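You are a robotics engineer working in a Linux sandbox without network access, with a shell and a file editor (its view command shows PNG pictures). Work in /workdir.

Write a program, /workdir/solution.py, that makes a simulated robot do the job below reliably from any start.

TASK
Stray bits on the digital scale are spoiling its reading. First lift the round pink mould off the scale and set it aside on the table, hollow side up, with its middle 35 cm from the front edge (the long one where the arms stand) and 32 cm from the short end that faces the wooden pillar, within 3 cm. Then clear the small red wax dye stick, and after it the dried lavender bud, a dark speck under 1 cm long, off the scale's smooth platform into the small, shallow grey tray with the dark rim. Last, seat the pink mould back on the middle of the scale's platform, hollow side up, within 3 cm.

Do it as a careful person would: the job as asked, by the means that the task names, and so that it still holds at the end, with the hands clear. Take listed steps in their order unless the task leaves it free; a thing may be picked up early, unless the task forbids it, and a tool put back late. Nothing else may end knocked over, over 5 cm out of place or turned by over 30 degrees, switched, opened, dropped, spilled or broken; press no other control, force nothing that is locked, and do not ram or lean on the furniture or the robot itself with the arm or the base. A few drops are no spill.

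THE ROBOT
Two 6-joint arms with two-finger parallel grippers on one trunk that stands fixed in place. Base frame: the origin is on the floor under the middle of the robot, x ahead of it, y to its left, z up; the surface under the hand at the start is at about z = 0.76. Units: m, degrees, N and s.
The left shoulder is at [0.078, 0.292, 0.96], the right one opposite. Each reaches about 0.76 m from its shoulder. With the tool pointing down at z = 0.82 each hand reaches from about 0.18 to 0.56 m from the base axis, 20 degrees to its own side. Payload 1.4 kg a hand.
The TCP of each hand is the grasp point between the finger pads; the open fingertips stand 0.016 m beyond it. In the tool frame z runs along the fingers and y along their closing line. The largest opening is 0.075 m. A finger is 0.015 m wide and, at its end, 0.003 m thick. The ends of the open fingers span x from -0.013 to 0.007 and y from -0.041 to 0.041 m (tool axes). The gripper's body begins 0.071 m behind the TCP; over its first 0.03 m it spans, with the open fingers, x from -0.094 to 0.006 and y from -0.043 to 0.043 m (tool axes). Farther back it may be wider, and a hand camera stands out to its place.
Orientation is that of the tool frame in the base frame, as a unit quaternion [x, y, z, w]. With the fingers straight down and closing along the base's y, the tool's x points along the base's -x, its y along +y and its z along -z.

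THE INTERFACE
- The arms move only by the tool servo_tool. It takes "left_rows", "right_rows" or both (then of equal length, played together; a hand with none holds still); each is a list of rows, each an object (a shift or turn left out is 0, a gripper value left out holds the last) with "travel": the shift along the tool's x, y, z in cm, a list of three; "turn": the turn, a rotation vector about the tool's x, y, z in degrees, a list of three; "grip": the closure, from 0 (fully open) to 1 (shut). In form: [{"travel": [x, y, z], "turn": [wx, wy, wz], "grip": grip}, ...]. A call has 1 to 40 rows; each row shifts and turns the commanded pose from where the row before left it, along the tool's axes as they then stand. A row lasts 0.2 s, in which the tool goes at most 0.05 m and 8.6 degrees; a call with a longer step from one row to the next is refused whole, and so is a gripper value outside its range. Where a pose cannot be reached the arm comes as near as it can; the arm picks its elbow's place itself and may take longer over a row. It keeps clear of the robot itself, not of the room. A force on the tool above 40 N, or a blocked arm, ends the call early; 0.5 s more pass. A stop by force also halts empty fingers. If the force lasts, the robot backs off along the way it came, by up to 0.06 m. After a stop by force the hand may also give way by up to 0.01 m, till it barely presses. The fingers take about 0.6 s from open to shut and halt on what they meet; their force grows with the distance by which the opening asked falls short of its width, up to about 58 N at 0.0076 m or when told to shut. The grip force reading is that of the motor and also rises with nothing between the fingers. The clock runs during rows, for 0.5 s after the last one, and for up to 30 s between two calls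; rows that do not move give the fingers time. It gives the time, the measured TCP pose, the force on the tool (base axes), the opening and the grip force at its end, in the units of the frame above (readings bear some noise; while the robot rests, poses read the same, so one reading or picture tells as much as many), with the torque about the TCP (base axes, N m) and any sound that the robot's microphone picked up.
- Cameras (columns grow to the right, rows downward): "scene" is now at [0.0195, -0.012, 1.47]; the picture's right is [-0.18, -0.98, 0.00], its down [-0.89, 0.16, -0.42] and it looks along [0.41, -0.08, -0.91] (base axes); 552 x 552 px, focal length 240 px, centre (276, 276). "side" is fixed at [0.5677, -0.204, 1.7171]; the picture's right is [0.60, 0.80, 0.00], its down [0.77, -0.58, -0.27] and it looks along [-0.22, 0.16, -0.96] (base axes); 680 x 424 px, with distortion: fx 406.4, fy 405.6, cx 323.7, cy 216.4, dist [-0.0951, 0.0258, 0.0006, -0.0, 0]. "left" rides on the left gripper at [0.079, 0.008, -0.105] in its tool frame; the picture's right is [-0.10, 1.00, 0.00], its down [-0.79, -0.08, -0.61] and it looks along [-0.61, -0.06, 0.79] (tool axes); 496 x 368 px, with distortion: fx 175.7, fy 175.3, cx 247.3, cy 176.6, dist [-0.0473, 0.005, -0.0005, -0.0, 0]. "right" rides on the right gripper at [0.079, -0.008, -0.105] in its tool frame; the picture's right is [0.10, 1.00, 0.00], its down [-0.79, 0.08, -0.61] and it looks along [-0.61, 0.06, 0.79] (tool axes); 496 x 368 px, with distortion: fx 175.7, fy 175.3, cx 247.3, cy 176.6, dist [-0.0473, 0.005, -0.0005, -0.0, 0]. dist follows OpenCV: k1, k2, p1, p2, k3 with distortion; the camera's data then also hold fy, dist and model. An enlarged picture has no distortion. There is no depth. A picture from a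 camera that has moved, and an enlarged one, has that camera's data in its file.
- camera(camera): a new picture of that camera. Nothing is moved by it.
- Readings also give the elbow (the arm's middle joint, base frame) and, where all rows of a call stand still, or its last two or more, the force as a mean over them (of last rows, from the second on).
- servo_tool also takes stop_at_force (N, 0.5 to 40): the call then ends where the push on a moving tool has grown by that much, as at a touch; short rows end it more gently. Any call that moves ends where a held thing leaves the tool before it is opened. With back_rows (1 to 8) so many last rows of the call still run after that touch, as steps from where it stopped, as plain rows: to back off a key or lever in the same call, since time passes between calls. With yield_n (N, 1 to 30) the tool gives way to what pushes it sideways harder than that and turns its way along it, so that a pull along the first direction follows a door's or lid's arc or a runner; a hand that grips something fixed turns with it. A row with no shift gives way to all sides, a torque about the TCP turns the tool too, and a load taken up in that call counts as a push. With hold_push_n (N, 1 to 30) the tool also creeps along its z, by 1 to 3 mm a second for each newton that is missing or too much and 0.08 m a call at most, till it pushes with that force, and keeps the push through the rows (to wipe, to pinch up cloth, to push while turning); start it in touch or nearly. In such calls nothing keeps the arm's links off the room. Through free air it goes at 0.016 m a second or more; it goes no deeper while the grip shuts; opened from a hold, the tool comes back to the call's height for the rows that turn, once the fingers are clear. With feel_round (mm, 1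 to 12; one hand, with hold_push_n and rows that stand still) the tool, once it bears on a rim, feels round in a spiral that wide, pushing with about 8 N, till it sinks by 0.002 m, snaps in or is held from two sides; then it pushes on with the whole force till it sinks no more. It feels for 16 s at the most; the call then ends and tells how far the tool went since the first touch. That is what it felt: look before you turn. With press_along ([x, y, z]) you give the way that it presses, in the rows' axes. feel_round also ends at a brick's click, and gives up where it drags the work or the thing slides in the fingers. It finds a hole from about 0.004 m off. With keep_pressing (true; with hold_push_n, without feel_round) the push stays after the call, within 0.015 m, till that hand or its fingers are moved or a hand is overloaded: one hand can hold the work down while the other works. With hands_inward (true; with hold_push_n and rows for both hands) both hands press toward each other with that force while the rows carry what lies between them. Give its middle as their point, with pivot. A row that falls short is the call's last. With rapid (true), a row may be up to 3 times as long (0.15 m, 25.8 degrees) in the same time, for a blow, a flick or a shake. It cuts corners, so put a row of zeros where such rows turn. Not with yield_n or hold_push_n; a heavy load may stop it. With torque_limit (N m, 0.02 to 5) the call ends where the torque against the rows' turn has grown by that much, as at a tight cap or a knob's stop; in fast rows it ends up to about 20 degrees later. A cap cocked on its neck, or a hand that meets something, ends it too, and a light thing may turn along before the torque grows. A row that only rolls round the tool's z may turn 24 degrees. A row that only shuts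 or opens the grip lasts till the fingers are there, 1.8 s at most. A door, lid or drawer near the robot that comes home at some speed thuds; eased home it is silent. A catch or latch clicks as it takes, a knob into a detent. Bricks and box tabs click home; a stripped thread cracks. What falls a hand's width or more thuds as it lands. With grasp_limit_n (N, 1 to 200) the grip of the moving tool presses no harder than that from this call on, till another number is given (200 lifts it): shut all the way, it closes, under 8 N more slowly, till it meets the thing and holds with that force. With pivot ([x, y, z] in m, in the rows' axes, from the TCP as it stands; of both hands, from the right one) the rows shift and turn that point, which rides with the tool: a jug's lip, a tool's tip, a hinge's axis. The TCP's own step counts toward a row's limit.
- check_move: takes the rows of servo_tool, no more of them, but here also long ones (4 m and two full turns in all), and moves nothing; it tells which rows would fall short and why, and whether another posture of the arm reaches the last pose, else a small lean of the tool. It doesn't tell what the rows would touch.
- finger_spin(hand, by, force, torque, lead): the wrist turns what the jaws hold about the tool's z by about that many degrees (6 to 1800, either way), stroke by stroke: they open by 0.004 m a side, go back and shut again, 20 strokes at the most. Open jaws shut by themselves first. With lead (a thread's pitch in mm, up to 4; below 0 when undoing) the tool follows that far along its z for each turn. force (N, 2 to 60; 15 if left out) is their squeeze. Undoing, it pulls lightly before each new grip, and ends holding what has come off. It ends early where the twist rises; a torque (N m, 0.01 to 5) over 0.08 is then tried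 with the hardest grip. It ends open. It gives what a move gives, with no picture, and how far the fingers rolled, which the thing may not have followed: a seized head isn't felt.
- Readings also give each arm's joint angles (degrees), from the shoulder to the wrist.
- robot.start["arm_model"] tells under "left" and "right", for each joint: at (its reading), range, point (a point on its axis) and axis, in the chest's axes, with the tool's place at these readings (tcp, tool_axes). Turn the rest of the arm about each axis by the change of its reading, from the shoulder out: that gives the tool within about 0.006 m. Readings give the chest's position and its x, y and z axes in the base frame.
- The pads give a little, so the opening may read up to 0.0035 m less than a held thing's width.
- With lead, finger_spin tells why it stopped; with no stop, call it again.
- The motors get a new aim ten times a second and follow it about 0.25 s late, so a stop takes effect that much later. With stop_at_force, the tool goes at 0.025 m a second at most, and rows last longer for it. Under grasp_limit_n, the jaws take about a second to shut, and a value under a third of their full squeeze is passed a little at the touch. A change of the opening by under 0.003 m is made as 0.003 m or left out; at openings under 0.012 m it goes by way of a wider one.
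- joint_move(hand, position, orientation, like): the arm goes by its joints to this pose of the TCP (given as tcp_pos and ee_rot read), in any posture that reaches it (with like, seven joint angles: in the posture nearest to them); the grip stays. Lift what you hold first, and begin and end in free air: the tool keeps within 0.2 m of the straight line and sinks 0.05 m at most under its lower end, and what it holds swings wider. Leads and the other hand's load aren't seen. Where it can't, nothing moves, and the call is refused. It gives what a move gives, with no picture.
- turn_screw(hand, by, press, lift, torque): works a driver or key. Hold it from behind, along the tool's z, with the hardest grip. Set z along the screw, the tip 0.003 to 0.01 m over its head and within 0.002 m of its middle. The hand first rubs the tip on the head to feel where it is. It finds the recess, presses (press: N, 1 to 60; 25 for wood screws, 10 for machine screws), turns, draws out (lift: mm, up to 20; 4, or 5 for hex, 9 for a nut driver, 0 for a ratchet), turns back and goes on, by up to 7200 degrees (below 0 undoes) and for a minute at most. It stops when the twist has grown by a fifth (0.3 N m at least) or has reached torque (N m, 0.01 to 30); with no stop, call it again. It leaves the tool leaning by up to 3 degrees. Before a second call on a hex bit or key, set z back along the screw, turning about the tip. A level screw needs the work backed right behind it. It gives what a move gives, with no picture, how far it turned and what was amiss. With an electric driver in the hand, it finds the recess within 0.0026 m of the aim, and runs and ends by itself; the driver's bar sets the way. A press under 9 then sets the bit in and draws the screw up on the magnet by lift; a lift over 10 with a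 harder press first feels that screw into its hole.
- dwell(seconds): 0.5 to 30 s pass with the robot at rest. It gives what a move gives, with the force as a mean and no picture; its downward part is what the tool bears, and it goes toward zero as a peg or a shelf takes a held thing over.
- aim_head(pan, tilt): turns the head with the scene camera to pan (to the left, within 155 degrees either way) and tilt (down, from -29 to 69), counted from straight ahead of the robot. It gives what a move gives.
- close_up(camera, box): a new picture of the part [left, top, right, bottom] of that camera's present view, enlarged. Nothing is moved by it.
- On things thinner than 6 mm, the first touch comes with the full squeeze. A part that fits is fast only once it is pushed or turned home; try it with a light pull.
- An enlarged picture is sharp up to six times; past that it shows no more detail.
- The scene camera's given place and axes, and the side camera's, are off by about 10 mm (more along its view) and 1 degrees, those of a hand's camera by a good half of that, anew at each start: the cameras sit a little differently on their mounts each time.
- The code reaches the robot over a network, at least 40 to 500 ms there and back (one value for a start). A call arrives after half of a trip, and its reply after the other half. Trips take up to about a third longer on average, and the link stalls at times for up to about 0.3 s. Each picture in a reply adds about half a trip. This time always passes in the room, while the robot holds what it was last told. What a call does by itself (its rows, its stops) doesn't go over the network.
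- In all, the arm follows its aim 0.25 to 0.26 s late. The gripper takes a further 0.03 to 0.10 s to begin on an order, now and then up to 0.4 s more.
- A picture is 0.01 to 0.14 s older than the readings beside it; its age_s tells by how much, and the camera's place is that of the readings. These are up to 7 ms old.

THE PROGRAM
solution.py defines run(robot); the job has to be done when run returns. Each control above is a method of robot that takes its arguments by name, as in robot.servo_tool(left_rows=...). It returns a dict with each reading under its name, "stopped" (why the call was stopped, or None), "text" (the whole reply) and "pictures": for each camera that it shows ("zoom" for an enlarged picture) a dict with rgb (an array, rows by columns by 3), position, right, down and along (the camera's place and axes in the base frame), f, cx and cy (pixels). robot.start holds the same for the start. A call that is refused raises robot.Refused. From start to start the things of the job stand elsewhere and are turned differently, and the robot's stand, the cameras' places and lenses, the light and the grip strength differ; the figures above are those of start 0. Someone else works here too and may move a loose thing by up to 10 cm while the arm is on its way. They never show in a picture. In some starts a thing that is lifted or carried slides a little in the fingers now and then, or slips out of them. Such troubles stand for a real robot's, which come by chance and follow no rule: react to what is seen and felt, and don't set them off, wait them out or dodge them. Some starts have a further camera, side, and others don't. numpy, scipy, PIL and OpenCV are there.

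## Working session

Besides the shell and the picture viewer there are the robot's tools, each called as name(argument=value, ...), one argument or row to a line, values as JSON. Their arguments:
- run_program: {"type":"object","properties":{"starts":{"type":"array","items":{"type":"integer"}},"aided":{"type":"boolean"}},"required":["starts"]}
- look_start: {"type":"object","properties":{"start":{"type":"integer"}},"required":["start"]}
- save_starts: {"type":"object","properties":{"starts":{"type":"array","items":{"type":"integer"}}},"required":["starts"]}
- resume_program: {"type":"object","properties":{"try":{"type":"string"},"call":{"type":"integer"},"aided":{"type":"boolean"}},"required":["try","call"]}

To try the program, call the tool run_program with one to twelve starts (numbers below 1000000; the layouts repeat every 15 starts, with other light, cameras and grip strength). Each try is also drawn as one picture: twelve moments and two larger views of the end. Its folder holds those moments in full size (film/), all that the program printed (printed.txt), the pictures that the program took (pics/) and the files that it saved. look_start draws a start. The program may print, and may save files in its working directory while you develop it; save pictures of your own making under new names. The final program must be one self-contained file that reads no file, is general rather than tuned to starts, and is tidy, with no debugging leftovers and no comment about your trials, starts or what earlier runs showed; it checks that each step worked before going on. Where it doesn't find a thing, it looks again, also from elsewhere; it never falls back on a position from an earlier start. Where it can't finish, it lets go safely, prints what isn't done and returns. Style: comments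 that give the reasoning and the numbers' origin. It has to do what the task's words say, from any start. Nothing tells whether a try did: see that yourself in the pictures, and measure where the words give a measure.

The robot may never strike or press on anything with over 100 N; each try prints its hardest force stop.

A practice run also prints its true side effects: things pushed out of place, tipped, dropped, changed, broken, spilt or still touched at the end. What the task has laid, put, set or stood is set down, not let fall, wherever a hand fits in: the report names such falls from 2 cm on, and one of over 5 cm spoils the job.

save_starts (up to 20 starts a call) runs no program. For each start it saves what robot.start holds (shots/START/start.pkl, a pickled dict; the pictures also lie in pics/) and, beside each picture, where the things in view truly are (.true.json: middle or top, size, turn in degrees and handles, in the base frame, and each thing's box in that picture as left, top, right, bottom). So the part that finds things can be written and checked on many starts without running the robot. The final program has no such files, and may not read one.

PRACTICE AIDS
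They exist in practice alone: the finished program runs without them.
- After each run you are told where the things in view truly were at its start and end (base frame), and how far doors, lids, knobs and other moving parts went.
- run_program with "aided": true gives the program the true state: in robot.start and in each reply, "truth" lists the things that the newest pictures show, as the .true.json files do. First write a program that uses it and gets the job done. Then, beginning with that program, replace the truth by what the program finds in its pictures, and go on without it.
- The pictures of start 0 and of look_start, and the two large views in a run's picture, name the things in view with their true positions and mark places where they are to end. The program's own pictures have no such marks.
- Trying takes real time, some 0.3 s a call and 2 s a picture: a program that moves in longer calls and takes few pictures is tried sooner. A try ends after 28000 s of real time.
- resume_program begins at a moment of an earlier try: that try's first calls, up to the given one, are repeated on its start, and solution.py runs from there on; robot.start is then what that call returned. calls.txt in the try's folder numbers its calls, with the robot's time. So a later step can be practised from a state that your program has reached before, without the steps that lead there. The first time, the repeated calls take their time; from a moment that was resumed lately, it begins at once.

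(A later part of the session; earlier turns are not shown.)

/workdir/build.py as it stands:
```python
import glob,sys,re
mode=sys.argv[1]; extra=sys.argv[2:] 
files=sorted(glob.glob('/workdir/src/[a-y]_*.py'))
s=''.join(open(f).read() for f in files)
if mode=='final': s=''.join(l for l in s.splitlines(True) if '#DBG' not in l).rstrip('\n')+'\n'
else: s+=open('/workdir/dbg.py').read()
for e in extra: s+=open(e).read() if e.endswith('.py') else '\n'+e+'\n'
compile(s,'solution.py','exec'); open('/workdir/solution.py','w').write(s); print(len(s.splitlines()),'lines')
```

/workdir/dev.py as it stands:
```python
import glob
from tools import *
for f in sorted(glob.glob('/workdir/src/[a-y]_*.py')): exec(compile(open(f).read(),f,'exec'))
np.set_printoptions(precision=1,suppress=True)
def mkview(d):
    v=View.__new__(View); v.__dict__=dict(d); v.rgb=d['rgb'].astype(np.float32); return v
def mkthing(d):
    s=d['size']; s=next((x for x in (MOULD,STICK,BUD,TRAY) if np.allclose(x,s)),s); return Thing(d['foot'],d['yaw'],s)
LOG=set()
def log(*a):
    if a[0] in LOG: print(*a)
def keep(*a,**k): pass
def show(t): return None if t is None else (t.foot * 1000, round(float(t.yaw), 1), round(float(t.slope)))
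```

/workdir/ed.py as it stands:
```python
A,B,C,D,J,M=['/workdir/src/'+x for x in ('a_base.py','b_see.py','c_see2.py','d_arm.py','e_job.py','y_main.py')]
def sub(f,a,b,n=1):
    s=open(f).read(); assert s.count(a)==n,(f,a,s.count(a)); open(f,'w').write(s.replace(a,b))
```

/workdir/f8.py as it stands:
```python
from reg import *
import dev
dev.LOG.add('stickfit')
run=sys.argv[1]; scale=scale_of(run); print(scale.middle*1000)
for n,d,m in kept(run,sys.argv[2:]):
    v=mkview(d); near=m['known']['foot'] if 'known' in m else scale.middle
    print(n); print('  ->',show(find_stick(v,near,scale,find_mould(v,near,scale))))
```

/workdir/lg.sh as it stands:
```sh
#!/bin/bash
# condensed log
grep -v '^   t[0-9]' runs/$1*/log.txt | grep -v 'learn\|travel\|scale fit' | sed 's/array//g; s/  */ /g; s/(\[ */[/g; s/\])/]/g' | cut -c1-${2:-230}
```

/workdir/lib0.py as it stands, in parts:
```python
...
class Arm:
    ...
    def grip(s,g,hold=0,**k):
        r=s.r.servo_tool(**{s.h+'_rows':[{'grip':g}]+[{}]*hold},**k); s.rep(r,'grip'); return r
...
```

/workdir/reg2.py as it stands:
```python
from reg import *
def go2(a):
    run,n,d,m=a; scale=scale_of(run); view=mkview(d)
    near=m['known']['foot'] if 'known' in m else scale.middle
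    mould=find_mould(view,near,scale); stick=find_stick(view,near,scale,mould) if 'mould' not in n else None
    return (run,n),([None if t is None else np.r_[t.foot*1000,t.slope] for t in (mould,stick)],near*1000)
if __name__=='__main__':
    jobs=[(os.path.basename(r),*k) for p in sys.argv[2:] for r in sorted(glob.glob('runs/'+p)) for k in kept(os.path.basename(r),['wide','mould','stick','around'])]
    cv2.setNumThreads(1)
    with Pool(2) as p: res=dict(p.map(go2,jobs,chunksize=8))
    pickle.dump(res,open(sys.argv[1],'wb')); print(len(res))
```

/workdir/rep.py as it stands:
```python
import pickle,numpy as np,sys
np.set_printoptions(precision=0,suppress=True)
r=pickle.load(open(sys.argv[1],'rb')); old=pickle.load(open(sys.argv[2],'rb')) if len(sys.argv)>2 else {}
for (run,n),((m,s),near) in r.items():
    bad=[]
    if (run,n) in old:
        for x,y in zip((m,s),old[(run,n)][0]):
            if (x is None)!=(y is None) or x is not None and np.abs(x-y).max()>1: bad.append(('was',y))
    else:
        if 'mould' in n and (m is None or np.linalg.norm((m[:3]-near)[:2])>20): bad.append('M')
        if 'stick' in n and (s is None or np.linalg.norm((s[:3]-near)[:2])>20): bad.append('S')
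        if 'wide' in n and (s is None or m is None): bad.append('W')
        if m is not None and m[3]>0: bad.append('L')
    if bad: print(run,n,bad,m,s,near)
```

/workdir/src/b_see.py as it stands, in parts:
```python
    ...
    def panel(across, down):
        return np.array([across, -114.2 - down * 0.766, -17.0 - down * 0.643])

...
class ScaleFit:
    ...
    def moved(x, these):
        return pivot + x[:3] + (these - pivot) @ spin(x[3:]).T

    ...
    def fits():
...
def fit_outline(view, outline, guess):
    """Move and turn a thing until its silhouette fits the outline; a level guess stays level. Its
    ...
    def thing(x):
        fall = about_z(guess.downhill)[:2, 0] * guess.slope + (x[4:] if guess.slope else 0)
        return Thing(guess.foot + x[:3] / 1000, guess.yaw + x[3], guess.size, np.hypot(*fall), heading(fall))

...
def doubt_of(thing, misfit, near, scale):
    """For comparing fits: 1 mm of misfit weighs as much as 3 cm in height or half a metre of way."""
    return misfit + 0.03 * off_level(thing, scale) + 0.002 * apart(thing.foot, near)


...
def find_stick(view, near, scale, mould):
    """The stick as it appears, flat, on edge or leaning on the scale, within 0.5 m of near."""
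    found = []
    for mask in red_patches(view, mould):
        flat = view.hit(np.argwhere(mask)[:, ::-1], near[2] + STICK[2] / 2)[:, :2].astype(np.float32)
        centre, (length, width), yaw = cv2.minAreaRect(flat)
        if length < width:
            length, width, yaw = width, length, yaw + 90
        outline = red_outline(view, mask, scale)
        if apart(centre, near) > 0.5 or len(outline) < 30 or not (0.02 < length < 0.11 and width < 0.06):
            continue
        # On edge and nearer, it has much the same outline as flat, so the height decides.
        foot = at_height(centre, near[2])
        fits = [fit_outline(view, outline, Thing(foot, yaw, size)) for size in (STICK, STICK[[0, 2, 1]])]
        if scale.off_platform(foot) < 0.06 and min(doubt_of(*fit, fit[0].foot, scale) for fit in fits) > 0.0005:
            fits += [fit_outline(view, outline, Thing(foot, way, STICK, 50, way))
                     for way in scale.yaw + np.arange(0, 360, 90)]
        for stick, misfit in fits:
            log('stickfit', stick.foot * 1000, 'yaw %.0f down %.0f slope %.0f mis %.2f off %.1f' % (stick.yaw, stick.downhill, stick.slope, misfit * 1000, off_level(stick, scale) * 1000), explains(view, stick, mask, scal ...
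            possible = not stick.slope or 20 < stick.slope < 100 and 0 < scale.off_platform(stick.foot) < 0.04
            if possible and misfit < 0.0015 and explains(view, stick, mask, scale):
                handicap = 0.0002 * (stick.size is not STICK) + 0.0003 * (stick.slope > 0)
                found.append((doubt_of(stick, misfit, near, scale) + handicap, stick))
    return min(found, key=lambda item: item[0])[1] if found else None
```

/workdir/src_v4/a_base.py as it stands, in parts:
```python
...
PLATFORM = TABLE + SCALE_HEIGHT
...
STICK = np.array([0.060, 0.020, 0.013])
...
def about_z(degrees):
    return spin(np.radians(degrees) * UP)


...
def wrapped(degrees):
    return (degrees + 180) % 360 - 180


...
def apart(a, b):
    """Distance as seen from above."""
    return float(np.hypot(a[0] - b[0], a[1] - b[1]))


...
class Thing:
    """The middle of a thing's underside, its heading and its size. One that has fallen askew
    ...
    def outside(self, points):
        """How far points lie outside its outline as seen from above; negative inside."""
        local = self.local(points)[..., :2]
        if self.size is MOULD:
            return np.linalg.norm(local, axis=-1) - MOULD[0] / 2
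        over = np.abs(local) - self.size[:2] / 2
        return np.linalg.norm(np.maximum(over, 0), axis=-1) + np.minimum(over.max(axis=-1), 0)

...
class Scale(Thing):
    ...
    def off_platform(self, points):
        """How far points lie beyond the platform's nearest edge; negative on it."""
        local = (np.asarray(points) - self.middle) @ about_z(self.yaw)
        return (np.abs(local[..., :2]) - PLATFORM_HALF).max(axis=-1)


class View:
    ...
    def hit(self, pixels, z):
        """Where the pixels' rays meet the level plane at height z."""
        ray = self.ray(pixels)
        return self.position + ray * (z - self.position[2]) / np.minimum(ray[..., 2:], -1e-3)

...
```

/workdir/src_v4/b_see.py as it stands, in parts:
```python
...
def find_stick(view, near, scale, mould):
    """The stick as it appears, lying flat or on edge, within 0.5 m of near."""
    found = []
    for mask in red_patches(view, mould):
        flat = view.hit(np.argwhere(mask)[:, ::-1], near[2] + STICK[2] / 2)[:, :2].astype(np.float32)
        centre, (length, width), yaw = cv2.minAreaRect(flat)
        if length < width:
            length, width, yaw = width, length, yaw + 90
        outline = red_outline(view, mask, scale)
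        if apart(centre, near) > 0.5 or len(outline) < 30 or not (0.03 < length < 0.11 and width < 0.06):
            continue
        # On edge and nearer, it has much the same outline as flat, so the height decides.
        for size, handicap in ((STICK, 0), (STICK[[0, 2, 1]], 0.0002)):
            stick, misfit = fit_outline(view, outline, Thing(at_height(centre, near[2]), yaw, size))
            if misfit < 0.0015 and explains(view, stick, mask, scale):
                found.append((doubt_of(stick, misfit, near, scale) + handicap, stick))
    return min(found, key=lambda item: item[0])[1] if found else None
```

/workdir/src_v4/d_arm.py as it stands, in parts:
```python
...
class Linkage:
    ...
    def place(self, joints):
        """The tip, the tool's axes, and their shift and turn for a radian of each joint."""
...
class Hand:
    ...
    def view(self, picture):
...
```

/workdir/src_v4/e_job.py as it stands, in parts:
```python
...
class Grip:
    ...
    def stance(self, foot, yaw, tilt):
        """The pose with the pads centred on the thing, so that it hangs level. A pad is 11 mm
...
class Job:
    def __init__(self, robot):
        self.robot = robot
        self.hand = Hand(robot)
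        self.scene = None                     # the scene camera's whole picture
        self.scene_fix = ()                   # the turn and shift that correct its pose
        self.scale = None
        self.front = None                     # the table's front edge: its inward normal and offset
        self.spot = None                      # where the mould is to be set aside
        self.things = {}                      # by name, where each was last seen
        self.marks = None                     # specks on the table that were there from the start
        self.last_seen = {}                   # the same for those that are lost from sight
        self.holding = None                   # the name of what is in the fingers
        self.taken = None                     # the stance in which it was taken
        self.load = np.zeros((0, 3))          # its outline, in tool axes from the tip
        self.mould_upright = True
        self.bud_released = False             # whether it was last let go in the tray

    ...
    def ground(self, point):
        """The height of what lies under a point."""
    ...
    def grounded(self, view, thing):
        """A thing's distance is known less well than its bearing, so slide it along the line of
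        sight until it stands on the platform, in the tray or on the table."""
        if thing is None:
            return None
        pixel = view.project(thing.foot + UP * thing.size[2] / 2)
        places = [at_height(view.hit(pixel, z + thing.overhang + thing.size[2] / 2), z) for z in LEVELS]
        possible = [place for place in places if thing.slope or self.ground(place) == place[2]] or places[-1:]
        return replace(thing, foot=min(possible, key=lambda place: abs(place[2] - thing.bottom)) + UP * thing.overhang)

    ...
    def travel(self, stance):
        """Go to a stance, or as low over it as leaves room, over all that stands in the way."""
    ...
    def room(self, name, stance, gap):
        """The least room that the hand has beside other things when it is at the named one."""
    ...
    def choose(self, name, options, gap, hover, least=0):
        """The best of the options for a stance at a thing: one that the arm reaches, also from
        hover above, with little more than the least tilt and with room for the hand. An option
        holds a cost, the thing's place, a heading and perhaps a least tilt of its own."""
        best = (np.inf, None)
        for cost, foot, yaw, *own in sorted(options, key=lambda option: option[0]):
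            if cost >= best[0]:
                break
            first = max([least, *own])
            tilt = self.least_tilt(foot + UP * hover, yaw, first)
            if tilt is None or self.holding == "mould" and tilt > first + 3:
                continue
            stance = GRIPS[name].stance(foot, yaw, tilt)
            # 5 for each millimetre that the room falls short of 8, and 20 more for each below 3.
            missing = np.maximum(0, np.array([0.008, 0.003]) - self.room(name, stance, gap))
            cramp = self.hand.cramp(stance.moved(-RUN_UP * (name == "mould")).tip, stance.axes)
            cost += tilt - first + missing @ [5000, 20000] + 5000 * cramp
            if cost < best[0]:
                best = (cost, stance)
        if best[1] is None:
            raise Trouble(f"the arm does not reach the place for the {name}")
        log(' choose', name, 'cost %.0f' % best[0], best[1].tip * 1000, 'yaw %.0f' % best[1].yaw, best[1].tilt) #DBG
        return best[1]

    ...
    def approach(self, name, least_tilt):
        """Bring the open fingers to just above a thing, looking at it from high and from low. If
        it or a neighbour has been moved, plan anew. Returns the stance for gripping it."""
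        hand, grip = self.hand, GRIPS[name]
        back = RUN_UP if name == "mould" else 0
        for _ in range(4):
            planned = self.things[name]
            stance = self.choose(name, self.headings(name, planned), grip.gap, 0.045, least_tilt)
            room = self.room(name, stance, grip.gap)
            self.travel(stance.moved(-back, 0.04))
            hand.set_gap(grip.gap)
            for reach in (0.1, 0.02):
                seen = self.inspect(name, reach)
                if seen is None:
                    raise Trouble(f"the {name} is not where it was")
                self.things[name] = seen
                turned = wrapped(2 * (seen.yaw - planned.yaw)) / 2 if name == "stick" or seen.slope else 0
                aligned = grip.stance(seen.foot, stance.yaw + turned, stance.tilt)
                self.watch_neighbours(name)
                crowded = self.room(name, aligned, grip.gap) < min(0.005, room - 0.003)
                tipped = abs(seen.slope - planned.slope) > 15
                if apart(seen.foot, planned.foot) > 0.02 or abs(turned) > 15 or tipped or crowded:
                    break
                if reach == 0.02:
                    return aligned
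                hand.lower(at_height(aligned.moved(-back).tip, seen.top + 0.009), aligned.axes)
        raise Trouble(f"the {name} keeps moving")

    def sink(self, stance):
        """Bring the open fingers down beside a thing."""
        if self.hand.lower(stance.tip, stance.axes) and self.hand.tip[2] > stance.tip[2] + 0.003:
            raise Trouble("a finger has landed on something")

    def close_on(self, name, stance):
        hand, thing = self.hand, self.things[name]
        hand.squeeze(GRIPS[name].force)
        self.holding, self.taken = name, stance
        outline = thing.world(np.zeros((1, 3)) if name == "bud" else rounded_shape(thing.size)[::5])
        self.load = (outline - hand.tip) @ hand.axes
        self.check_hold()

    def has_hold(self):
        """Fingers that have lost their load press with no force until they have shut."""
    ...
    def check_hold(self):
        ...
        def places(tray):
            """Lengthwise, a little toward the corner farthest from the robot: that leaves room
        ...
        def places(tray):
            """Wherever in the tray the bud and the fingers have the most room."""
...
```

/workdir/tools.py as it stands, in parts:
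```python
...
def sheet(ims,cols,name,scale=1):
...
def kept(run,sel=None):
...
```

```bash
cd /workdir && python - <<'E'
from ed import *
sub(B,"not (0.02 < length < 0.11 and width < 0.06)","not (0.03 < length < 0.11 and width < 0.06)")
sub(B,'''        if scale.off_platform(foot) < 0.06 and min(doubt_of(*fit, fit[0].foot, scale) for fit in fits) > 0.0005:
            fits += [fit_outline(view, outline, Thing(foot, way, STICK, 50, way))
                     for way in scale.yaw + np.arange(0, 360, 90)]
''','''        # One that slipped at the platform's edge may lean on that, with its lower end outward.
        outward = max(scale.yaw + np.arange(0, 360, 90), key=lambda way: scale.off_platform(foot + about_z(way)[:, 0] / 20))
        if scale.off_platform(foot) < 0.06 and min(doubt_of(*fit, fit[0].foot, scale) for fit in fits) > 0.0005:
            fits.append(fit_outline(view, outline, Thing(foot, outward, STICK, 50, outward)))
''')
sub(B,'''            possible = not stick.slope or 20 < stick.slope < 100 and 0 < scale.off_platform(stick.foot) < 0.04
            if possible and misfit''','''            leans = 20 < stick.slope < 100 and abs(wrapped(stick.downhill - outward)) < 50 and 0 < scale.outside(stick.foot) < 0.04
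            if (leans or not stick.slope) and misfit''')
sub(J,'''                tipped = abs(seen.slope - planned.slope) > 15
''','''                tipped = bool(seen.slope) != bool(planned.slope)
''')
sub(J,"self.hand.tip[2] > stance.tip[2] + 0.003:","self.hand.tip[2] > stance.tip[2] + 0.006:")
sub(J,'''        self.mould_upright = True
        self.bud''','''        self.failed = []                      # stances that have not led to a grip since the last one
        self.mould_upright = True
        self.bud''')
sub(J,'''            cost += tilt - first + missing @ [5000, 20000] + 5000 * cramp
''','''            repeats = sum(apart(other.tip, stance.tip) < 0.015 and abs(wrapped(other.yaw - yaw)) < 20 for other in self.failed)
            cost += tilt - first + missing @ [5000, 20000] + 5000 * cramp + 60 * repeats
''')
sub(J,'''            room = self.room(name, stance, grip.gap)
            self.travel(stance.moved(-back, 0.04))
''','''            room = self.room(name, stance, grip.gap)
            self.failed.append(stance)                              # until the grip holds
            self.travel(stance.moved(-back, 0.04))
''')
sub(J,'''        self.load = (outline - hand.tip) @ hand.axes
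        self.check_hold()
''','''        self.load = (outline - hand.tip) @ hand.axes
        self.check_hold()
        self.failed = []
''')
E
python f8.py 021_start3 022 024 026 029 032 035; (time python reg2.py reg_c.pkl '01[2-9]*' '02[01]*') 2>&1 | tail -4; python rep.py reg_c.pkl reg_b.pkl | grep -v "^021_start[12] .*\['L'\]" | cut -c1-200
```

```text
[340.7 122.8 801. ]
022_stick
stickfit [365.8  68.1 800.9] yaw 1 down 0 slope 0 mis 0.08 off 0.1 True
stickfit [348.7  65.4 838. ] yaw 1 down 0 slope 0 mis 0.43 off 37.0 False
stickfit [331.4  24.6 903. ] yaw 157 down 0 slope 0 mis 0.26 off 102.0 False
stickfit [332.7  27.8 903. ] yaw 157 down 0 slope 0 mis 0.26 off 102.0 False
stickfit [429.6 -18.4 801.3] yaw 308 down -88 slope 68 mis 0.25 off 17.2 True
  -> (array([365.8,  68.1, 800.9]), 0.9, 0)
024_wide
stickfit [254.5  59.2 772.2] yaw 171 down 0 slope 0 mis 0.40 off 9.2 True
stickfit [194.7  37.7 970.2] yaw 171 down 0 slope 0 mis 0.34 off 207.2 False
stickfit [245.5  60.3 774.6] yaw 159 down 164 slope 68 mis 0.12 off 8.2 True
  -> (array([245.5,  60.3, 774.6]), 159.1, 68)
026_stick
  -> None
029_stick
  -> None
032_stick
  -> None
035_stick
  -> None

real	6m36.181s
user	11m56.602s
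sys	0m12.869s
015_start0 012_wide ['L'] [319. 145. 796.  56.] [445.  74. 791.   0.] [412. 128. 801.]
015_start0 014_mould ['L'] [323. 146. 788.  56.] None [323. 147. 786.]
015_start0 015_mould ['L'] [325. 145. 788.  57.] None [331. 147. 779.]
015_start0 016_mould ['L'] [325. 146. 788.  58.] None [332. 146. 780.]
015_start0 017_mould ['L'] [326. 146. 785.  56.] None [332. 147. 779.]
015_start0 018_mould ['L'] [323. 146. 788.  56.] None [325. 146. 786.]
015_start0 019_wide ['L'] [319. 145. 796.  56.] [445.  74. 791.   0.] [412. 128. 801.]
015_start0 021_mould ['L'] [322. 146. 788.  56.] None [323. 147. 786.]
015_start0 022_mould ['L'] [325. 145. 788.  58.] None [331. 147. 778.]
015_start0 023_mould ['L'] [325. 145. 788.  57.] None [333. 146. 780.]
015_start0 024_mould ['L'] [326. 146. 786.  58.] None [333. 146. 779.]
015_start0 025_mould ['L'] [322. 147. 788.  57.] None [329. 147. 783.]
015_start0 026_wide ['L'] [319. 145. 797.  56.] [444.  74. 792.   0.] [412. 128. 801.]
015_start0 028_mould ['L'] [323. 147. 788.  56.] None [323. 147. 786.]
015_start0 029_mould ['L'] [325. 145. 788.  58.] None [331. 147. 779.]
015_start0 030_mould ['L'] [325. 145. 788.  58.] None [332. 146. 780.]
015_start0 031_mould ['L'] [326. 146. 786.  57.] None [333. 146. 779.]
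015_start0 032_mould ['L'] [322. 146. 788.  57.] None [326. 146. 786.]
015_start0 033_wide ['L'] [319. 145. 796.  56.] [445.  74. 791.   0.] [412. 128. 801.]
015_start0 035_mould ['L'] [323. 146. 788.  55.] None [323. 147. 786.]
015_start0 036_mould ['L'] [325. 146. 788.  58.] None [330. 147. 779.]
015_start0 037_mould ['L'] [325. 146. 788.  58.] None [333. 146. 780.]
015_start0 038_mould ['L'] [326. 146. 786.  56.] None [333. 147. 779.]
015_start0 039_mould ['L'] [323. 146. 788.  55.] None [328. 147. 784.]
015_start0 040_wide ['L'] [319. 145. 796.  56.] [445.  74. 791.   0.] [412. 128. 801.]
015_start0 042_mould ['L'] [323. 146. 788.  56.] None [323. 147. 786.]
015_start0 043_mould ['L'] [325. 146. 788.  57.] None [331. 147. 779.]
015_start0 044_mould ['L'] [325. 145. 788.  58.] None [332. 146. 780.]
015_start0 045_mould ['L'] [326. 146. 786.  56.] None [332. 146. 780.]
015_start0 046_mould ['L'] [322. 146. 788.  57.] None [326. 146. 786.]
015_start0 047_wide ['L'] [319. 145. 796.  56.] [445.  74. 791.   0.] [412. 128. 801.]
015_start0 049_mould ['L'] [322. 146. 788.  56.] None [323. 147. 786.]
015_start0 050_mould ['L'] [325. 146. 788.  57.] None [331. 147. 778.]
015_start0 051_mould ['L'] [324. 145. 788.  57.] None [332. 147. 781.]
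015_start0 052_mould ['L'] [324. 146. 788.  58.] None [332. 145. 779.]
015_start0 053_mould ['L'] [326. 146. 786.  57.] None [332. 146. 780.]
015_start0 054_wide ['L'] [319. 145. 796.  56.] [445.  74. 791.   0.] [412. 128. 801.]
015_start0 056_mould ['L'] [323. 147. 788.  56.] None [323. 147. 786.]
015_start0 057_mould ['L'] [325. 145. 788.  58.] None [331. 147. 778.]
015_start0 058_mould ['L'] [325. 145. 788.  58.] None [332. 146. 780.]
015_start0 059_mould ['L'] [326. 147. 786.  56.] None [333. 146. 779.]
015_start0 060_mould ['L'] [322. 147. 788.  58.] None [328. 147. 784.]
015_start0 061_wide ['L'] [319. 145. 796.  56.] [445.  74. 791.   0.] [412. 128. 801.]
015_start10 006_mould ['M'] [359. 110. 805.   0.] None [393. 110. 801.]
015_start10 014_wide ['L'] [286.  78. 797.  85.] [423.  16. 792.   0.] [392.  71. 801.]
015_start2 012_wide ['L'] [297. 129. 794.  45.] [420.  83. 792.   0.] [395. 107. 801.]
015_start2 014_mould ['L'] [301. 132. 786.  53.] None [309. 136. 760.]
015_start2 015_mould ['L'] [301. 131. 787.  50.] None [306. 132. 781.]
015_start2 016_mould ['L'] [303. 130. 787.  51.] None [308. 131. 778.]
015_start2 017_mould ['L'] [303. 130. 787.  49.] None [310. 131. 778.]
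015_start2 018_wide ['L'] [297. 129. 794.  44.] [420.  83. 792.   0.] [395. 107. 801.]
015_start2 020_mould ['L'] [301. 132. 786.  53.] None [309. 136. 760.]
015_start2 021_mould ['L'] [301. 131. 787.  49.] None [306. 132. 781.]
015_start2 022_mould ['L'] [302. 131. 787.  49.] None [308. 132. 779.]
015_start2 023_mould ['L'] [303. 130. 786.  48.] None [308. 131. 778.]
015_start2 024_wide ['L'] [297. 129. 794.  45.] [420.  82. 792.   0.] [395. 107. 801.]
015_start2 026_mould ['L'] [301. 132. 786.  54.] None [309. 136. 760.]
015_start2 027_mould ['L'] [301. 131. 787.  48.] None [306. 132. 781.]
015_start2 028_mould ['L'] [302. 131. 787.  50.] None [307. 131. 779.]
015_start2 029_mould ['L'] [303. 130. 787.  50.] None [309. 131. 779.]
015_start2 030_wide ['L'] [297. 129. 794.  45.] [421.  83. 791.   0.] [395. 107. 801.]
015_start2 032_mould ['L'] [301. 132. 786.  55.] None [309. 136. 760.]
015_start2 033_mould ['L'] [301. 131. 787.  48.] None [306. 132. 780.]
015_start2 034_mould ['L'] [302. 131. 787.  48.] None [308. 132. 779.]
015_start2 035_mould ['L'] [302. 131. 786.  49.] None [308. 131. 779.]
015_start2 036_mould ['L'] [304. 130. 785.  49.] None [309. 131. 778.]
015_start2 037_wide ['L'] [297. 129. 794.  45.] [420.  82. 792.   0.] [395. 107. 801.]
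015_start2 039_mould ['L'] [301. 132. 785.  51.] None [309. 136. 760.]
015_start2 040_mould ['L'] [302. 131. 787.  51.] None [305. 132. 781.]
015_start2 041_mould ['L'] [303. 130. 787.  50.] None [309. 132. 778.]
015_start2 042_mould ['L'] [303. 130. 787.  51.] None [310. 130. 779.]
015_start2 043_wide ['L'] [297. 129. 794.  45.] [420.  83. 792.   0.] [395. 107. 801.]
015_start2 045_mould ['L'] [301. 132. 786.  55.] None [309. 136. 760.]
015_start2 046_mould ['L'] [301. 131. 787.  50.] None [306. 132. 780.]
015_start2 047_mould ['L'] [303. 131. 787.  49.] None [308. 132. 779.]
015_start2 048_mould ['L'] [303. 130. 787.  48.] None [309. 131. 779.]
015_start2 049_mould ['L'] [304. 131. 785.  49.] None [309. 131. 780.]
015_start2 050_wide ['L'] [297. 129. 794.  44.] [421.  83. 791.   0.] [395. 107. 801.]
015_start2 052_mould ['L'] [301. 132. 786.  54.] None [309. 136. 760.]
015_start2 053_mould ['L'] [301. 131. 787.  49.] None [306. 132. 781.]
015_start2 054_mould ['L'] [302. 131. 787.  50.] None [308. 132. 778.]
015_start2 055_mould ['L'] [303. 130. 786.  47.] None [309. 131. 779.]
015_start2 056_mould ['L'] [304. 131. 785.  48.] None [308. 131. 780.]
015_start2 057_wide ['L'] [297. 129. 794.  45.] [421.  83. 791.   0.] [395. 107. 801.]
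015_start4 012_wide ['L'] [304.  79. 798.  87.] [435. -47. 795.   0.] [404.   9. 801.]
015_start7 012_wide ['L'] [286.  86. 797.  85.] [418.   6. 797.   0.] [390.  61. 801.]
016_start0 011_wide ['L'] [314. 146. 795.  85.] [445.  74. 791.   0.] [412. 128. 801.]
016_start0 013_mould ['L'] [313. 148. 792.  89.] None [316. 148. 788.]
016_start0 014_mould ['L'] [323. 148. 785.  67.] None [316. 148. 789.]
016_start0 015_mould ['L'] [315. 147. 791.  89.] None [324. 148. 784.]
016_start0 016_mould ['L'] [312. 148. 792.  90.] None [318. 147. 788.]
016_start0 017_mould ['L'] [322. 148. 785.  65.] None [316. 148. 789.]
016_start0 018_mould ['L'] [314. 147. 792.  90.] None [323. 148. 784.]
016_start0 019_wide ['L'] [314. 146. 795.  85.] [444.  74. 792.   0.] [412. 128. 801.]
016_start0 021_mould ['L'] [312. 148. 792.  90.] None [316. 148. 788.]
016_start0 022_mould ['L'] [323. 148. 785.  66.] None [316. 148. 789.]
016_start0 023_mould ['L'] [315. 147. 792.  89.] None [323. 148. 784.]
016_start0 024_mould ['L'] [313. 148. 792.  90.] None [318. 147. 788.]
016_start0 025_mould ['L'] [323. 148. 785.  65.] None [316. 148. 789.]
016_start0 026_mould ['L'] [315. 147. 791.  89.] None [323. 148. 784.]
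016_start0 027_wide ['L'] [314. 146. 795.  85.] [444.  74. 792.   0.] [412. 128. 801.]
016_start0 029_mould ['L'] [313. 148. 792.  89.] None [316. 148. 788.]
016_start0 030_mould ['L'] [322. 148. 785.  66.] None [316. 148. 788.]
016_start0 031_mould ['L'] [315. 147. 791.  89.] None [323. 148. 784.]
016_start0 032_mould ['L'] [313. 148. 792.  89.] None [318. 147. 788.]
016_start0 033_mould ['L'] [317. 148. 789.  87.] None [316. 148. 788.]
016_start0 034_mould ['L'] [324. 149. 784.  65.] None [317. 148. 788.]
016_start0 039_mould ['M'] None None [ 269. -111.  760.]
016_start0 065_wide ['L'] [319. 109. 796.  55.] [ 428. -126.  765.    0.] [412. 128. 801.]
016_start0 068_mould ['L'] [322. 111. 789.  57.] None [323. 111. 785.]
016_start0 069_mould ['L'] [323. 112. 786.  55.] None [325. 111. 786.]
016_start0 070_mould ['L'] [325. 111. 786.  54.] None [324. 112. 786.]
016_start4 011_wide ['L'] [295.  35. 798.  85.] [434. -47. 796.   0.] [404.   9. 801.]
016_start4 013_mould ['L'] [297.  41. 793.  90.] None [299.  36. 788.]
016_start4 014_mould ['L'] [300.  40. 790.  87.] None [302.  41. 789.]
016_start4 015_mould ['L'] [300.  39. 789.  87.] None [302.  40. 788.]
016_start7 011_wide ['L'] [292. 141. 796.  87.] [419.   6. 797.   0.] [390.  61. 801.]
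016_start7 013_mould ['L'] [292. 144. 793.  89.] None [295. 143. 788.]
016_start7 014_mould ['L'] [297. 143. 788.  67.] None [296. 144. 788.]
016_start7 015_mould ['L'] [294. 144. 793.  89.] None [298. 143. 787.]
016_start7 016_mould ['L'] [293. 144. 793.  88.] None [298. 144. 788.]
016_start7 017_mould ['L'] [295. 143. 790.  87.] None [297. 144. 788.]
016_start7 018_mould ['L'] [298. 143. 789.  72.] None [298. 143. 788.]
016_start7 044_wide ['L'] [298.  40. 794.  54.] [ 453. -281.  758.    0.] [390.  61. 801.]
016_start7 047_mould ['L'] [299.  41. 790.  57.] None [301.  41. 785.]
016_start7 048_mould ['L'] [300.  41. 787.  56.] None [303.  41. 786.]
016_start7 049_mould ['L'] [302.  39. 787.  54.] None [302.  41. 786.]
018_start1 011_wide ['L'] [249.  99. 798.  73.] [367.  15. 797.   0.] [338.  70. 801.]
018_start1 013_mould ['L'] [251. 101. 788.  75.] None [253. 101. 788.]
018_start1 014_mould ['L'] [251. 102. 788.  76.] None [238. 102. 786.]
018_start1 015_wide ['L'] [249. 100. 798.  73.] [367.  15. 797.   0.] [338.  70. 801.]
018_start1 017_mould ['L'] [251. 101. 788.  75.] None [253. 101. 788.]
018_start1 018_mould ['L'] [251. 102. 788.  76.] None [238. 102. 786.]
018_start1 019_mould ['L'] [250. 102. 788.  76.] None [234. 104. 782.]
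018_start1 020_wide ['L'] [249.  99. 798.  73.] [367.  15. 797.   0.] [338.  70. 801.]
018_start1 022_mould ['L'] [251. 101. 788.  75.] None [253. 101. 788.]
018_start1 023_mould ['L'] [251. 102. 788.  76.] None [238. 103. 786.]
018_start1 024_wide ['L'] [250. 100. 798.  73.] [367.  15. 797.   0.] [338.  70. 801.]
018_start1 026_mould ['L'] [251. 101. 788.  75.] None [253. 101. 788.]
018_start1 027_mould ['L'] [250. 102. 787.  76.] None [238. 102. 786.]
018_start1 028_wide ['L'] [249.  99. 798.  73.] [367.  15. 797.   0.] [338.  70. 801.]
018_start1 030_mould ['L'] [251. 101. 788.  75.] None [253. 101. 788.]
018_start1 031_mould ['L'] [251. 102. 788.  76.] None [238. 102. 786.]
018_start1 032_mould ['L'] [250. 102. 788.  76.] None [235. 104. 782.]
018_start1 033_wide ['L'] [250. 100. 798.  73.] [367.  15. 797.   0.] [338.  70. 801.]
018_start1 035_mould ['L'] [251. 101. 788.  75.] None [253. 101. 788.]
018_start1 036_mould ['L'] [251. 102. 788.  76.] None [238. 103. 786.]
018_start1 037_mould ['L'] [250. 103. 788.  76.] None [236. 103. 782.]
018_start1 038_wide ['L'] [250. 100. 798.  73.] [367.  15. 797.   0.] [338.  70. 801.]
018_start1 040_mould ['L'] [250. 101. 787.  75.] None [253. 101. 788.]
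018_start1 041_mould ['L'] [251. 102. 788.  76.] None [238. 102. 786.]
018_start1 042_wide ['L'] [250. 100. 798.  73.] [367.  15. 797.   0.] [338.  70. 801.]
019_start0 015_wide ['L'] [320. 159. 798.  60.] [450. 104. 791.   0.] [412. 128. 801.]
019_start0 017_wide ['L'] [320. 159. 799.  61.] [450. 104. 791.   0.] [412. 128. 801.]
019_start0 019_wide ['L'] [320. 159. 798.  61.] [450. 104. 791.   0.] [412. 128. 801.]
019_start0 021_wide ['L'] [320. 159. 799.  61.] [450. 104. 791.   0.] [412. 128. 801.]
019_start0 023_wide ['L'] [320. 159. 799.  61.] [450. 104. 791.   0.] [412. 128. 801.]
019_start0 025_wide ['L'] [320. 159. 799.  61.] [450. 104. 791.   0.] [412. 128. 801.]
019_start0 027_wide ['L'] [320. 159. 798.  61.] [450. 104. 791.   0.] [412. 128. 801.]
019_start0 029_wide ['L'] [320. 159. 798.  61.] [450. 104. 791.   0.] [412. 128. 801.]
019_start1 011_wide ['L'] [241.  98. 796.  84.] [367.  15. 797.   0.] [338.  70. 801.]
019_start1 013_mould ['L'] [240. 102. 788.  27.] None [244. 100. 788.]
019_start1 014_mould ['L'] [239. 102. 788.  25.] None [234. 102. 777.]
019_start1 015_mould ['L'] [244. 102. 789.  92.] None [232. 101. 776.]
019_start1 016_mould ['L'] [244. 101. 790.  28.] None [244. 102. 789.]
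019_start1 017_mould ['L'] [240. 102. 789.  21.] None [237. 101. 777.]
019_start1 018_mould ['L'] [244. 102. 789.  93.] None [232. 102. 774.]
019_start1 019_wide ['L'] [241.  98. 796.  85.] [367.  15. 797.   0.] [338.  70. 801.]
019_start1 021_mould ['L'] [241. 102. 788.  26.] None [244. 100. 788.]
019_start1 022_mould ['L'] [239. 102. 788.  25.] None [234. 102. 776.]
019_start1 023_mould ['L'] [244. 102. 788.  92.] None [232. 101. 775.]
019_start1 024_mould ['L'] [243. 101. 789.  27.] None [244. 102. 789.]
019_start1 025_mould ['L'] [239. 102. 788.  21.] None [236. 101. 777.]
019_start1 026_mould ['L'] [243. 102. 788.  92.] None [231. 102. 774.]
019_start1 027_wide ['L'] [241.  99. 796.  85.] [367.  15. 797.   0.] [338.  70. 801.]
019_start1 029_mould ['L'] [241. 102. 788.  27.] None [244. 100. 788.]
019_start1 030_mould ['L'] [238. 102. 787.  25.] None [234. 102. 776.]
019_start1 031_mould ['L'] [244. 102. 789.  92.] None [232. 102. 775.]
019_start1 032_mould ['L'] [243. 101. 790.  29.] None [244. 102. 789.]
019_start1 033_mould ['L'] [239. 102. 788.  23.] None [237. 100. 777.]
019_start1 034_mould ['L'] [244. 102. 789.  92.] None [231. 102. 774.]
019_start1 035_wide ['L'] [241.  98. 796.  84.] [367.  15. 797.   0.] [338.  70. 801.]
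019_start1 037_mould ['L'] [241. 102. 789.  27.] None [244. 100. 788.]
019_start1 038_mould ['L'] [239. 102. 788.  25.] None [234. 101. 777.]
019_start1 039_mould ['L'] [244. 102. 789.  92.] None [232. 102. 776.]
019_start1 040_mould ['L'] [243. 101. 789.  28.] None [244. 102. 789.]
019_start1 041_mould ['L'] [239. 102. 788.  22.] None [236. 100. 777.]
019_start1 042_mould ['L'] [243. 102. 789.  92.] None [231. 102. 774.]
019_start1 043_wide ['L'] [241.  98. 797.  84.] [367.  15. 796.   0.] [338.  70. 801.]
019_start1 045_mould ['L'] [240. 102. 788.  28.] None [244. 100. 788.]
019_start1 046_mould ['L'] [239. 102. 788.  26.] None [234. 102. 777.]
019_start1 047_mould ['L'] [243. 102. 788.  91.] None [232. 102. 776.]
019_start1 048_mould ['L'] [243. 101. 789.  29.] None [243. 102. 789.]
019_start1 049_mould ['L'] [239. 102. 788.  24.] None [237. 101. 777.]
019_start1 050_mould ['L'] [243. 102. 789.  92.] None [232. 102. 775.]
019_start1 051_wide ['L'] [241.  98. 797.  84.] [367.  15. 796.   0.] [338.  70. 801.]
019_start1 053_mould ['L'] [240. 102. 788.  27.] None [244. 100. 788.]
019_start1 054_mould ['L'] [239. 102. 788.  26.] None [234. 102. 777.]
019_start1 055_mould ['L'] [244. 101. 789.  92.] None [232. 101. 776.]
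019_start1 056_mould ['L'] [243. 101. 789.  28.] None [244. 101. 789.]
019_start1 057_mould ['L'] [239. 102. 788.  23.] None [237. 100. 777.]
019_start1 058_mould ['L'] [244. 102. 789.  92.] None [231. 102. 775.]
019_start1 059_wide ['L'] [241.  98. 796.  84.] [367.  15. 797.   0.] [338.  70. 801.]
019_start1 061_mould ['L'] [241. 102. 788.  28.] None [244. 100. 788.]
019_start1 062_mould ['L'] [240. 102. 789.  25.] None [234. 102. 777.]
019_start1 063_mould ['L'] [244. 102. 789.  92.] None [232. 102. 775.]
019_start1 064_mould ['L'] [243. 101. 789.  27.] None [244. 102. 789.]
019_start1 065_mould ['L'] [240. 102. 788.  18.] None [236. 101. 776.]
019_start1 066_mould ['L'] [243. 102. 788.  92.] None [230. 102. 772.]
019_start1 067_wide ['L'] [241.  98. 796.  84.] [367.  15. 796.   0.] [338.  70. 801.]
019_start6 011_wide ['L'] [240. 145. 793.  89.] [380.  77. 793.   0.] [349. 131. 801.]
019_start6 013_mould ['L'] [239. 146. 790.  90.] None [242. 146. 788.]
019_start6 014_mould ['L'] [241. 146. 788.  93.] None [238. 146. 789.]
019_start6 015_mould ['L'] [240. 146. 789.  91.] None [241. 146. 789.]
019_start6 016_wide ['L'] [241. 140. 796.  86.] [380.  77. 793.   0.] [349. 131. 801.]
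019_start6 018_mould ['L'] [242. 141. 791.  95.] None [244. 142. 788.]
019_start6 019_mould ['L'] [243. 141. 788.  89.] None [241. 140. 789.]
019_start6 020_mould ['L'] [242. 141. 788.  88.] None [243. 141. 788.]
019_start6 021_wide ['L'] [241. 123. 797.  87.] [379.  77. 793.   0.] [349. 131. 801.]
019_start6 023_mould ['L'] [242. 124. 790.  95.] None [244. 125. 788.]
019_start6 024_mould ['L'] [243. 124. 788.  88.] None [241. 124. 789.]
019_start6 025_mould ['L'] [242. 125. 789.  87.] None [243. 124. 788.]
019_start6 026_wide ['L'] [240. 123. 798.  87.] [379.  77. 793.   0.] [349. 131. 801.]
019_start6 028_mould ['L'] [243. 124. 790.  85.] None [243. 125. 788.]
019_start6 029_mould ['L'] [242. 125. 788.  89.] None [242. 124. 788.]
019_start6 030_mould ['L'] [242. 125. 788.  88.] None [243. 125. 788.]
019_start6 031_wide ['L'] [240. 124. 797.  87.] [379.  77. 794.   0.] [349. 131. 801.]
019_start6 033_mould ['L'] [243. 124. 790.  84.] None [243. 125. 788.]
019_start6 034_mould ['L'] [242. 125. 787.  89.] None [241. 124. 788.]
019_start6 035_mould ['L'] [242. 125. 788.  89.] None [243. 125. 788.]
019_start6 036_wide ['L'] [240. 124. 796.  87.] [379.  77. 794.   0.] [349. 131. 801.]
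019_start6 038_mould ['L'] [241. 124. 790.  95.] None [243. 126. 788.]
019_start6 039_mould ['L'] [242. 125. 788.  88.] None [240. 124. 789.]
019_start6 040_mould ['L'] [242. 125. 788.  89.] None [243. 125. 788.]
019_start6 041_wide ['L'] [240. 110. 797.  87.] [379.  77. 793.   0.] [349. 131. 801.]
019_start6 043_mould ['L'] [243. 111. 790.  85.] None [243. 112. 788.]
019_start6 044_mould ['L'] [243. 111. 787.  88.] None [242. 111. 788.]
019_start6 045_mould ['L'] [242. 111. 787.  89.] None [244. 111. 788.]
019_start6 046_wide ['L'] [241. 111. 797.  87.] [379.  77. 793.   0.] [349. 131. 801.]
021_start1 017_mould ['M'] [264. 104. 806.   0.] None [278. 132. 760.]
021_start1 023_mould ['M'] [264. 105. 805.   0.] None [278. 131. 760.]
021_start1 031_mould ['M'] [263. 105. 805.   0.] None [277. 131. 760.]
021_start3 011_wide ['L'] [243. 164. 794.  88.] [369.  68. 798.   0.] [341. 123. 801.]
021_start3 026_stick ['S'] None None [259.  60. 760.]
021_start3 029_stick ['S'] None None [259.  60. 760.]
021_start3 032_stick ['S'] None None [259.  60. 760.]
021_start3 035_stick ['S'] None None [259.  60. 760.]
021_start3 038_stick ['S'] None None [259.  60. 760.]
021_start3 041_stick ['S'] None None [259.  60. 760.]
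021_start3 044_stick ['S'] None None [259.  60. 760.]
021_start5 013_wide ['L'] [296. 108. 796.  86.] [400.  38. 802.   0.] [405.  60. 801.]
021_start6 011_wide ['L'] [258. 153. 796.  61.] [379.  77. 794.   0.] [349. 131. 801.]
021_start6 020_stick ['S'] [483. -54. 764.   0.] [369. 154. 799.   0.] [375.  76. 801.]
021_start7 013_wide ['L'] [282. 106. 798.  86.] [391.  45. 797.   0.] [389.  61. 801.]
021_start7 045_stick ['S'] [ 519. -133.  755.    0.] None [ 450. -280.  763.]
```

```bash
cd /workdir && python -c "
from tools import *
ims=[]
for r,s in (('021_start3',['022']),('021_start1',['011','015','016','017','018']),('021_start7',['045']),('021_start6',['020'])):
    for n,d,m in kept(r,s):
        i=d['rgb'].copy()
        if i.shape[0]>400: i=cv2.resize(i,(369,369),interpolation=cv2.INTER_AREA)
        cv2.putText(i,n,(4,18),0,0.65,(255,255,0),2); ims.append(i)
sheet(ims,4,'v/a.png',0.75)"; ./lg.sh 021_start1 180 | sed -n 19,50p
```

```text
 route [-7.5 36.1] [-135.1 10.4] [-134.1 -109.6] [ 18.2 -408.4] [ 125.5 -190.9]
DROP mould at [-77.4 27.5 31.2] off 5
TROUBLE dropped on purpose
SURVEY {'tray': ([245.7, -109. , 760. ], 4.9), 'mould': ([269.2, 101.2, 801. ], 0.0), 'stick': ([364.4, 14.5, 801. ], 0.6), 'bud': ([298.2, 18.4, 801. ], 91.0)} marks 0
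 choose mould cost 0 [ 461.1 -122. 766. ] yaw 24 0
 choose mould cost 0 [264.7 92.8 807. ] yaw 62 0
 inspect mould ([266.3, 102. , 802.8], 0.0) was ([269.2, 101.2, 801. ], 0.0)
 neighbour stick ([361.9, 16.2, 801. ], 0.8) was ([364.4, 14.5, 801. ], 0.6)
 neighbour bud ([295.8, 20.1, 801. ], 92.6) was ([298.2, 18.4, 801. ], 91.0)
 inspect mould ([265. , 101.7, 802.6], 0.0) was ([266.4, 102.7, 801. ], 0.0)
 neighbour stick ([361.5, 16.4, 801. ], 0.8) was ([361.9, 16.2, 801. ], 0.8)
 neighbour bud ([295.3, 20.2, 801. ], 91.5) was ([295.8, 20.1, 801. ], 92.6)
 choose mould cost 364 [269.3 135.8 766. ] yaw -27 0
 inspect mould ([264.2, 103.9, 805.5], 0.0) was ([277.8, 131.5, 760. ], 0.0)
 neighbour stick ([365.3, 13.3, 801. ], 179.9) was ([361.5, 16.4, 801. ], 0.8)
 neighbour bud None was ([295.3, 20.2, 801. ], 91.5)
 choose mould cost 0 [262.7 93.1 807. ] yaw 63 0
 inspect mould ([266.1, 102.6, 803.1], 0.0) was ([267.1, 101.6, 801. ], 0.0)
 neighbour stick ([361.8, 16.9, 801. ], 0.9) was ([365.3, 13.3, 801. ], 179.9)
 neighbour bud ([295.7, 20.7, 801. ], 90.0) was ([295.3, 20.2, 801. ], 91.5)
 inspect mould ([265.2, 101.9, 802. ], 0.0) was ([266.3, 103.7, 801. ], 0.0)
 neighbour stick ([360.9, 16.4, 801. ], 0.9) was ([361.8, 16.9, 801. ], 0.9)
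 neighbour bud ([295.2, 20.2, 801. ], 93.0) was ([295.7, 20.7, 801. ], 90.0)
 choose mould cost 357 [269. 135.2 766. ] yaw -27 0
 inspect mould ([263.8, 104.7, 805.3], 0.0) was ([277.5, 130.9, 760. ], 0.0)
 neighbour stick ([364. , 14.7, 801. ], 180.0) was ([360.9, 16.4, 801. ], 0.9)
 neighbour bud None was ([295.2, 20.2, 801. ], 93.0)
TROUBLE the mould keeps moving
SURVEY {'tray': ([245.7, -108.9, 760. ], 4.7), 'mould': ([269.1, 101.2, 801. ], 0.0), 'stick': ([364.5, 14.5, 801. ], 0.6), 'bud': ([298.2, 18.4, 801. ], 91.2)} marks 0
 choose mould cost 0 [ 461.1 -122. 766. ] yaw 24 0
 choose mould cost 0 [264.7 92.8 807. ] yaw 62 0
 inspect mould ([266.1, 102.1, 801.6], 0.0) was ([269.1, 101.2, 801. ], 0.0)
```

View /workdir/v/a.png

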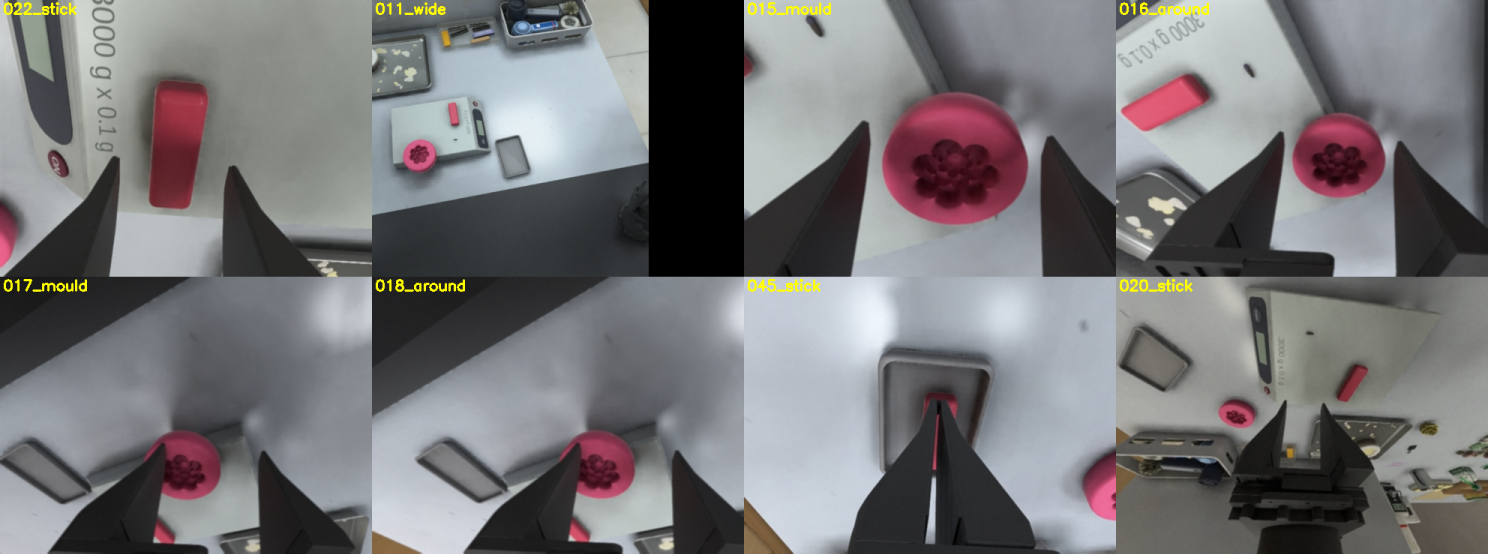

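```bash
cd /workdir && python - <<'E'
from ed import *
sub(B,"not (0.03 < length < 0.11 and width < 0.06)","not (0.02 < length < 0.11 and width < 0.06)")
sub(B,'''        flat = view.hit(np.argwhere(mask)[:, ::-1], near[2] + STICK[2] / 2)[:, :2].astype(np.float32)
''','''        pixels = np.argwhere(mask)[:, ::-1]
        flat = view.hit(pixels, near[2] + STICK[2] / 2)[:, :2].astype(np.float32)
''')
sub(B,'''        # One that slipped at the platform's edge may lean on that, with its lower end outward.
''','''        # One that slipped at the platform's edge may lean on that, with its lower end outward.
        # Seen end on, it looks like the red button halfway down the panel.
        button = scale.panel.outside(view.hit(pixels.mean(axis=0), PLATFORM - 0.017)) < 0
''')
sub(B,"        if scale.off_platform(foot) < 0.06 and min(doubt_of","        if scale.off_platform(foot) < 0.06 and not button and min(doubt_of")
sub(J,'''        possible = [place for place in places if thing.slope or self.ground(place) == place[2]] or places[-1:]
''','''        # One whose middle seems to be just past the platform's edge may still lie on the platform.
        possible = [place for place in places if thing.slope or self.ground(place) == place[2]
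                    or place[2] == PLATFORM and self.scale.off_platform(place) < 0.01] or places[-1:]
''')
E
python f8.py 021_start3 022 024 026 029 032 035 | grep -v stickfit; python build.py dev drop.py "DROPS['stick']=[('edge',-8,6),('tray',-8,8)]; DROPS['bud']=[('edge',-5,30),('tray',-8,8)]"
```

```text
[340.7 122.8 801. ]
022_stick
  -> (array([365.8,  68.1, 800.9]), 0.9, 0)
024_wide
  -> (array([245.5,  60.3, 774.6]), 159.1, 68)
026_stick
  -> (array([237.9,  57.3, 766. ]), 159.5, 48)
029_stick
  -> (array([236.4,  57.5, 763.7]), 158.8, 48)
032_stick
  -> (array([234.8,  57.4, 760.6]), 158.4, 48)
035_stick
  -> (array([235.4,  57.2, 761.8]), 158.6, 48)
1790 lines
```

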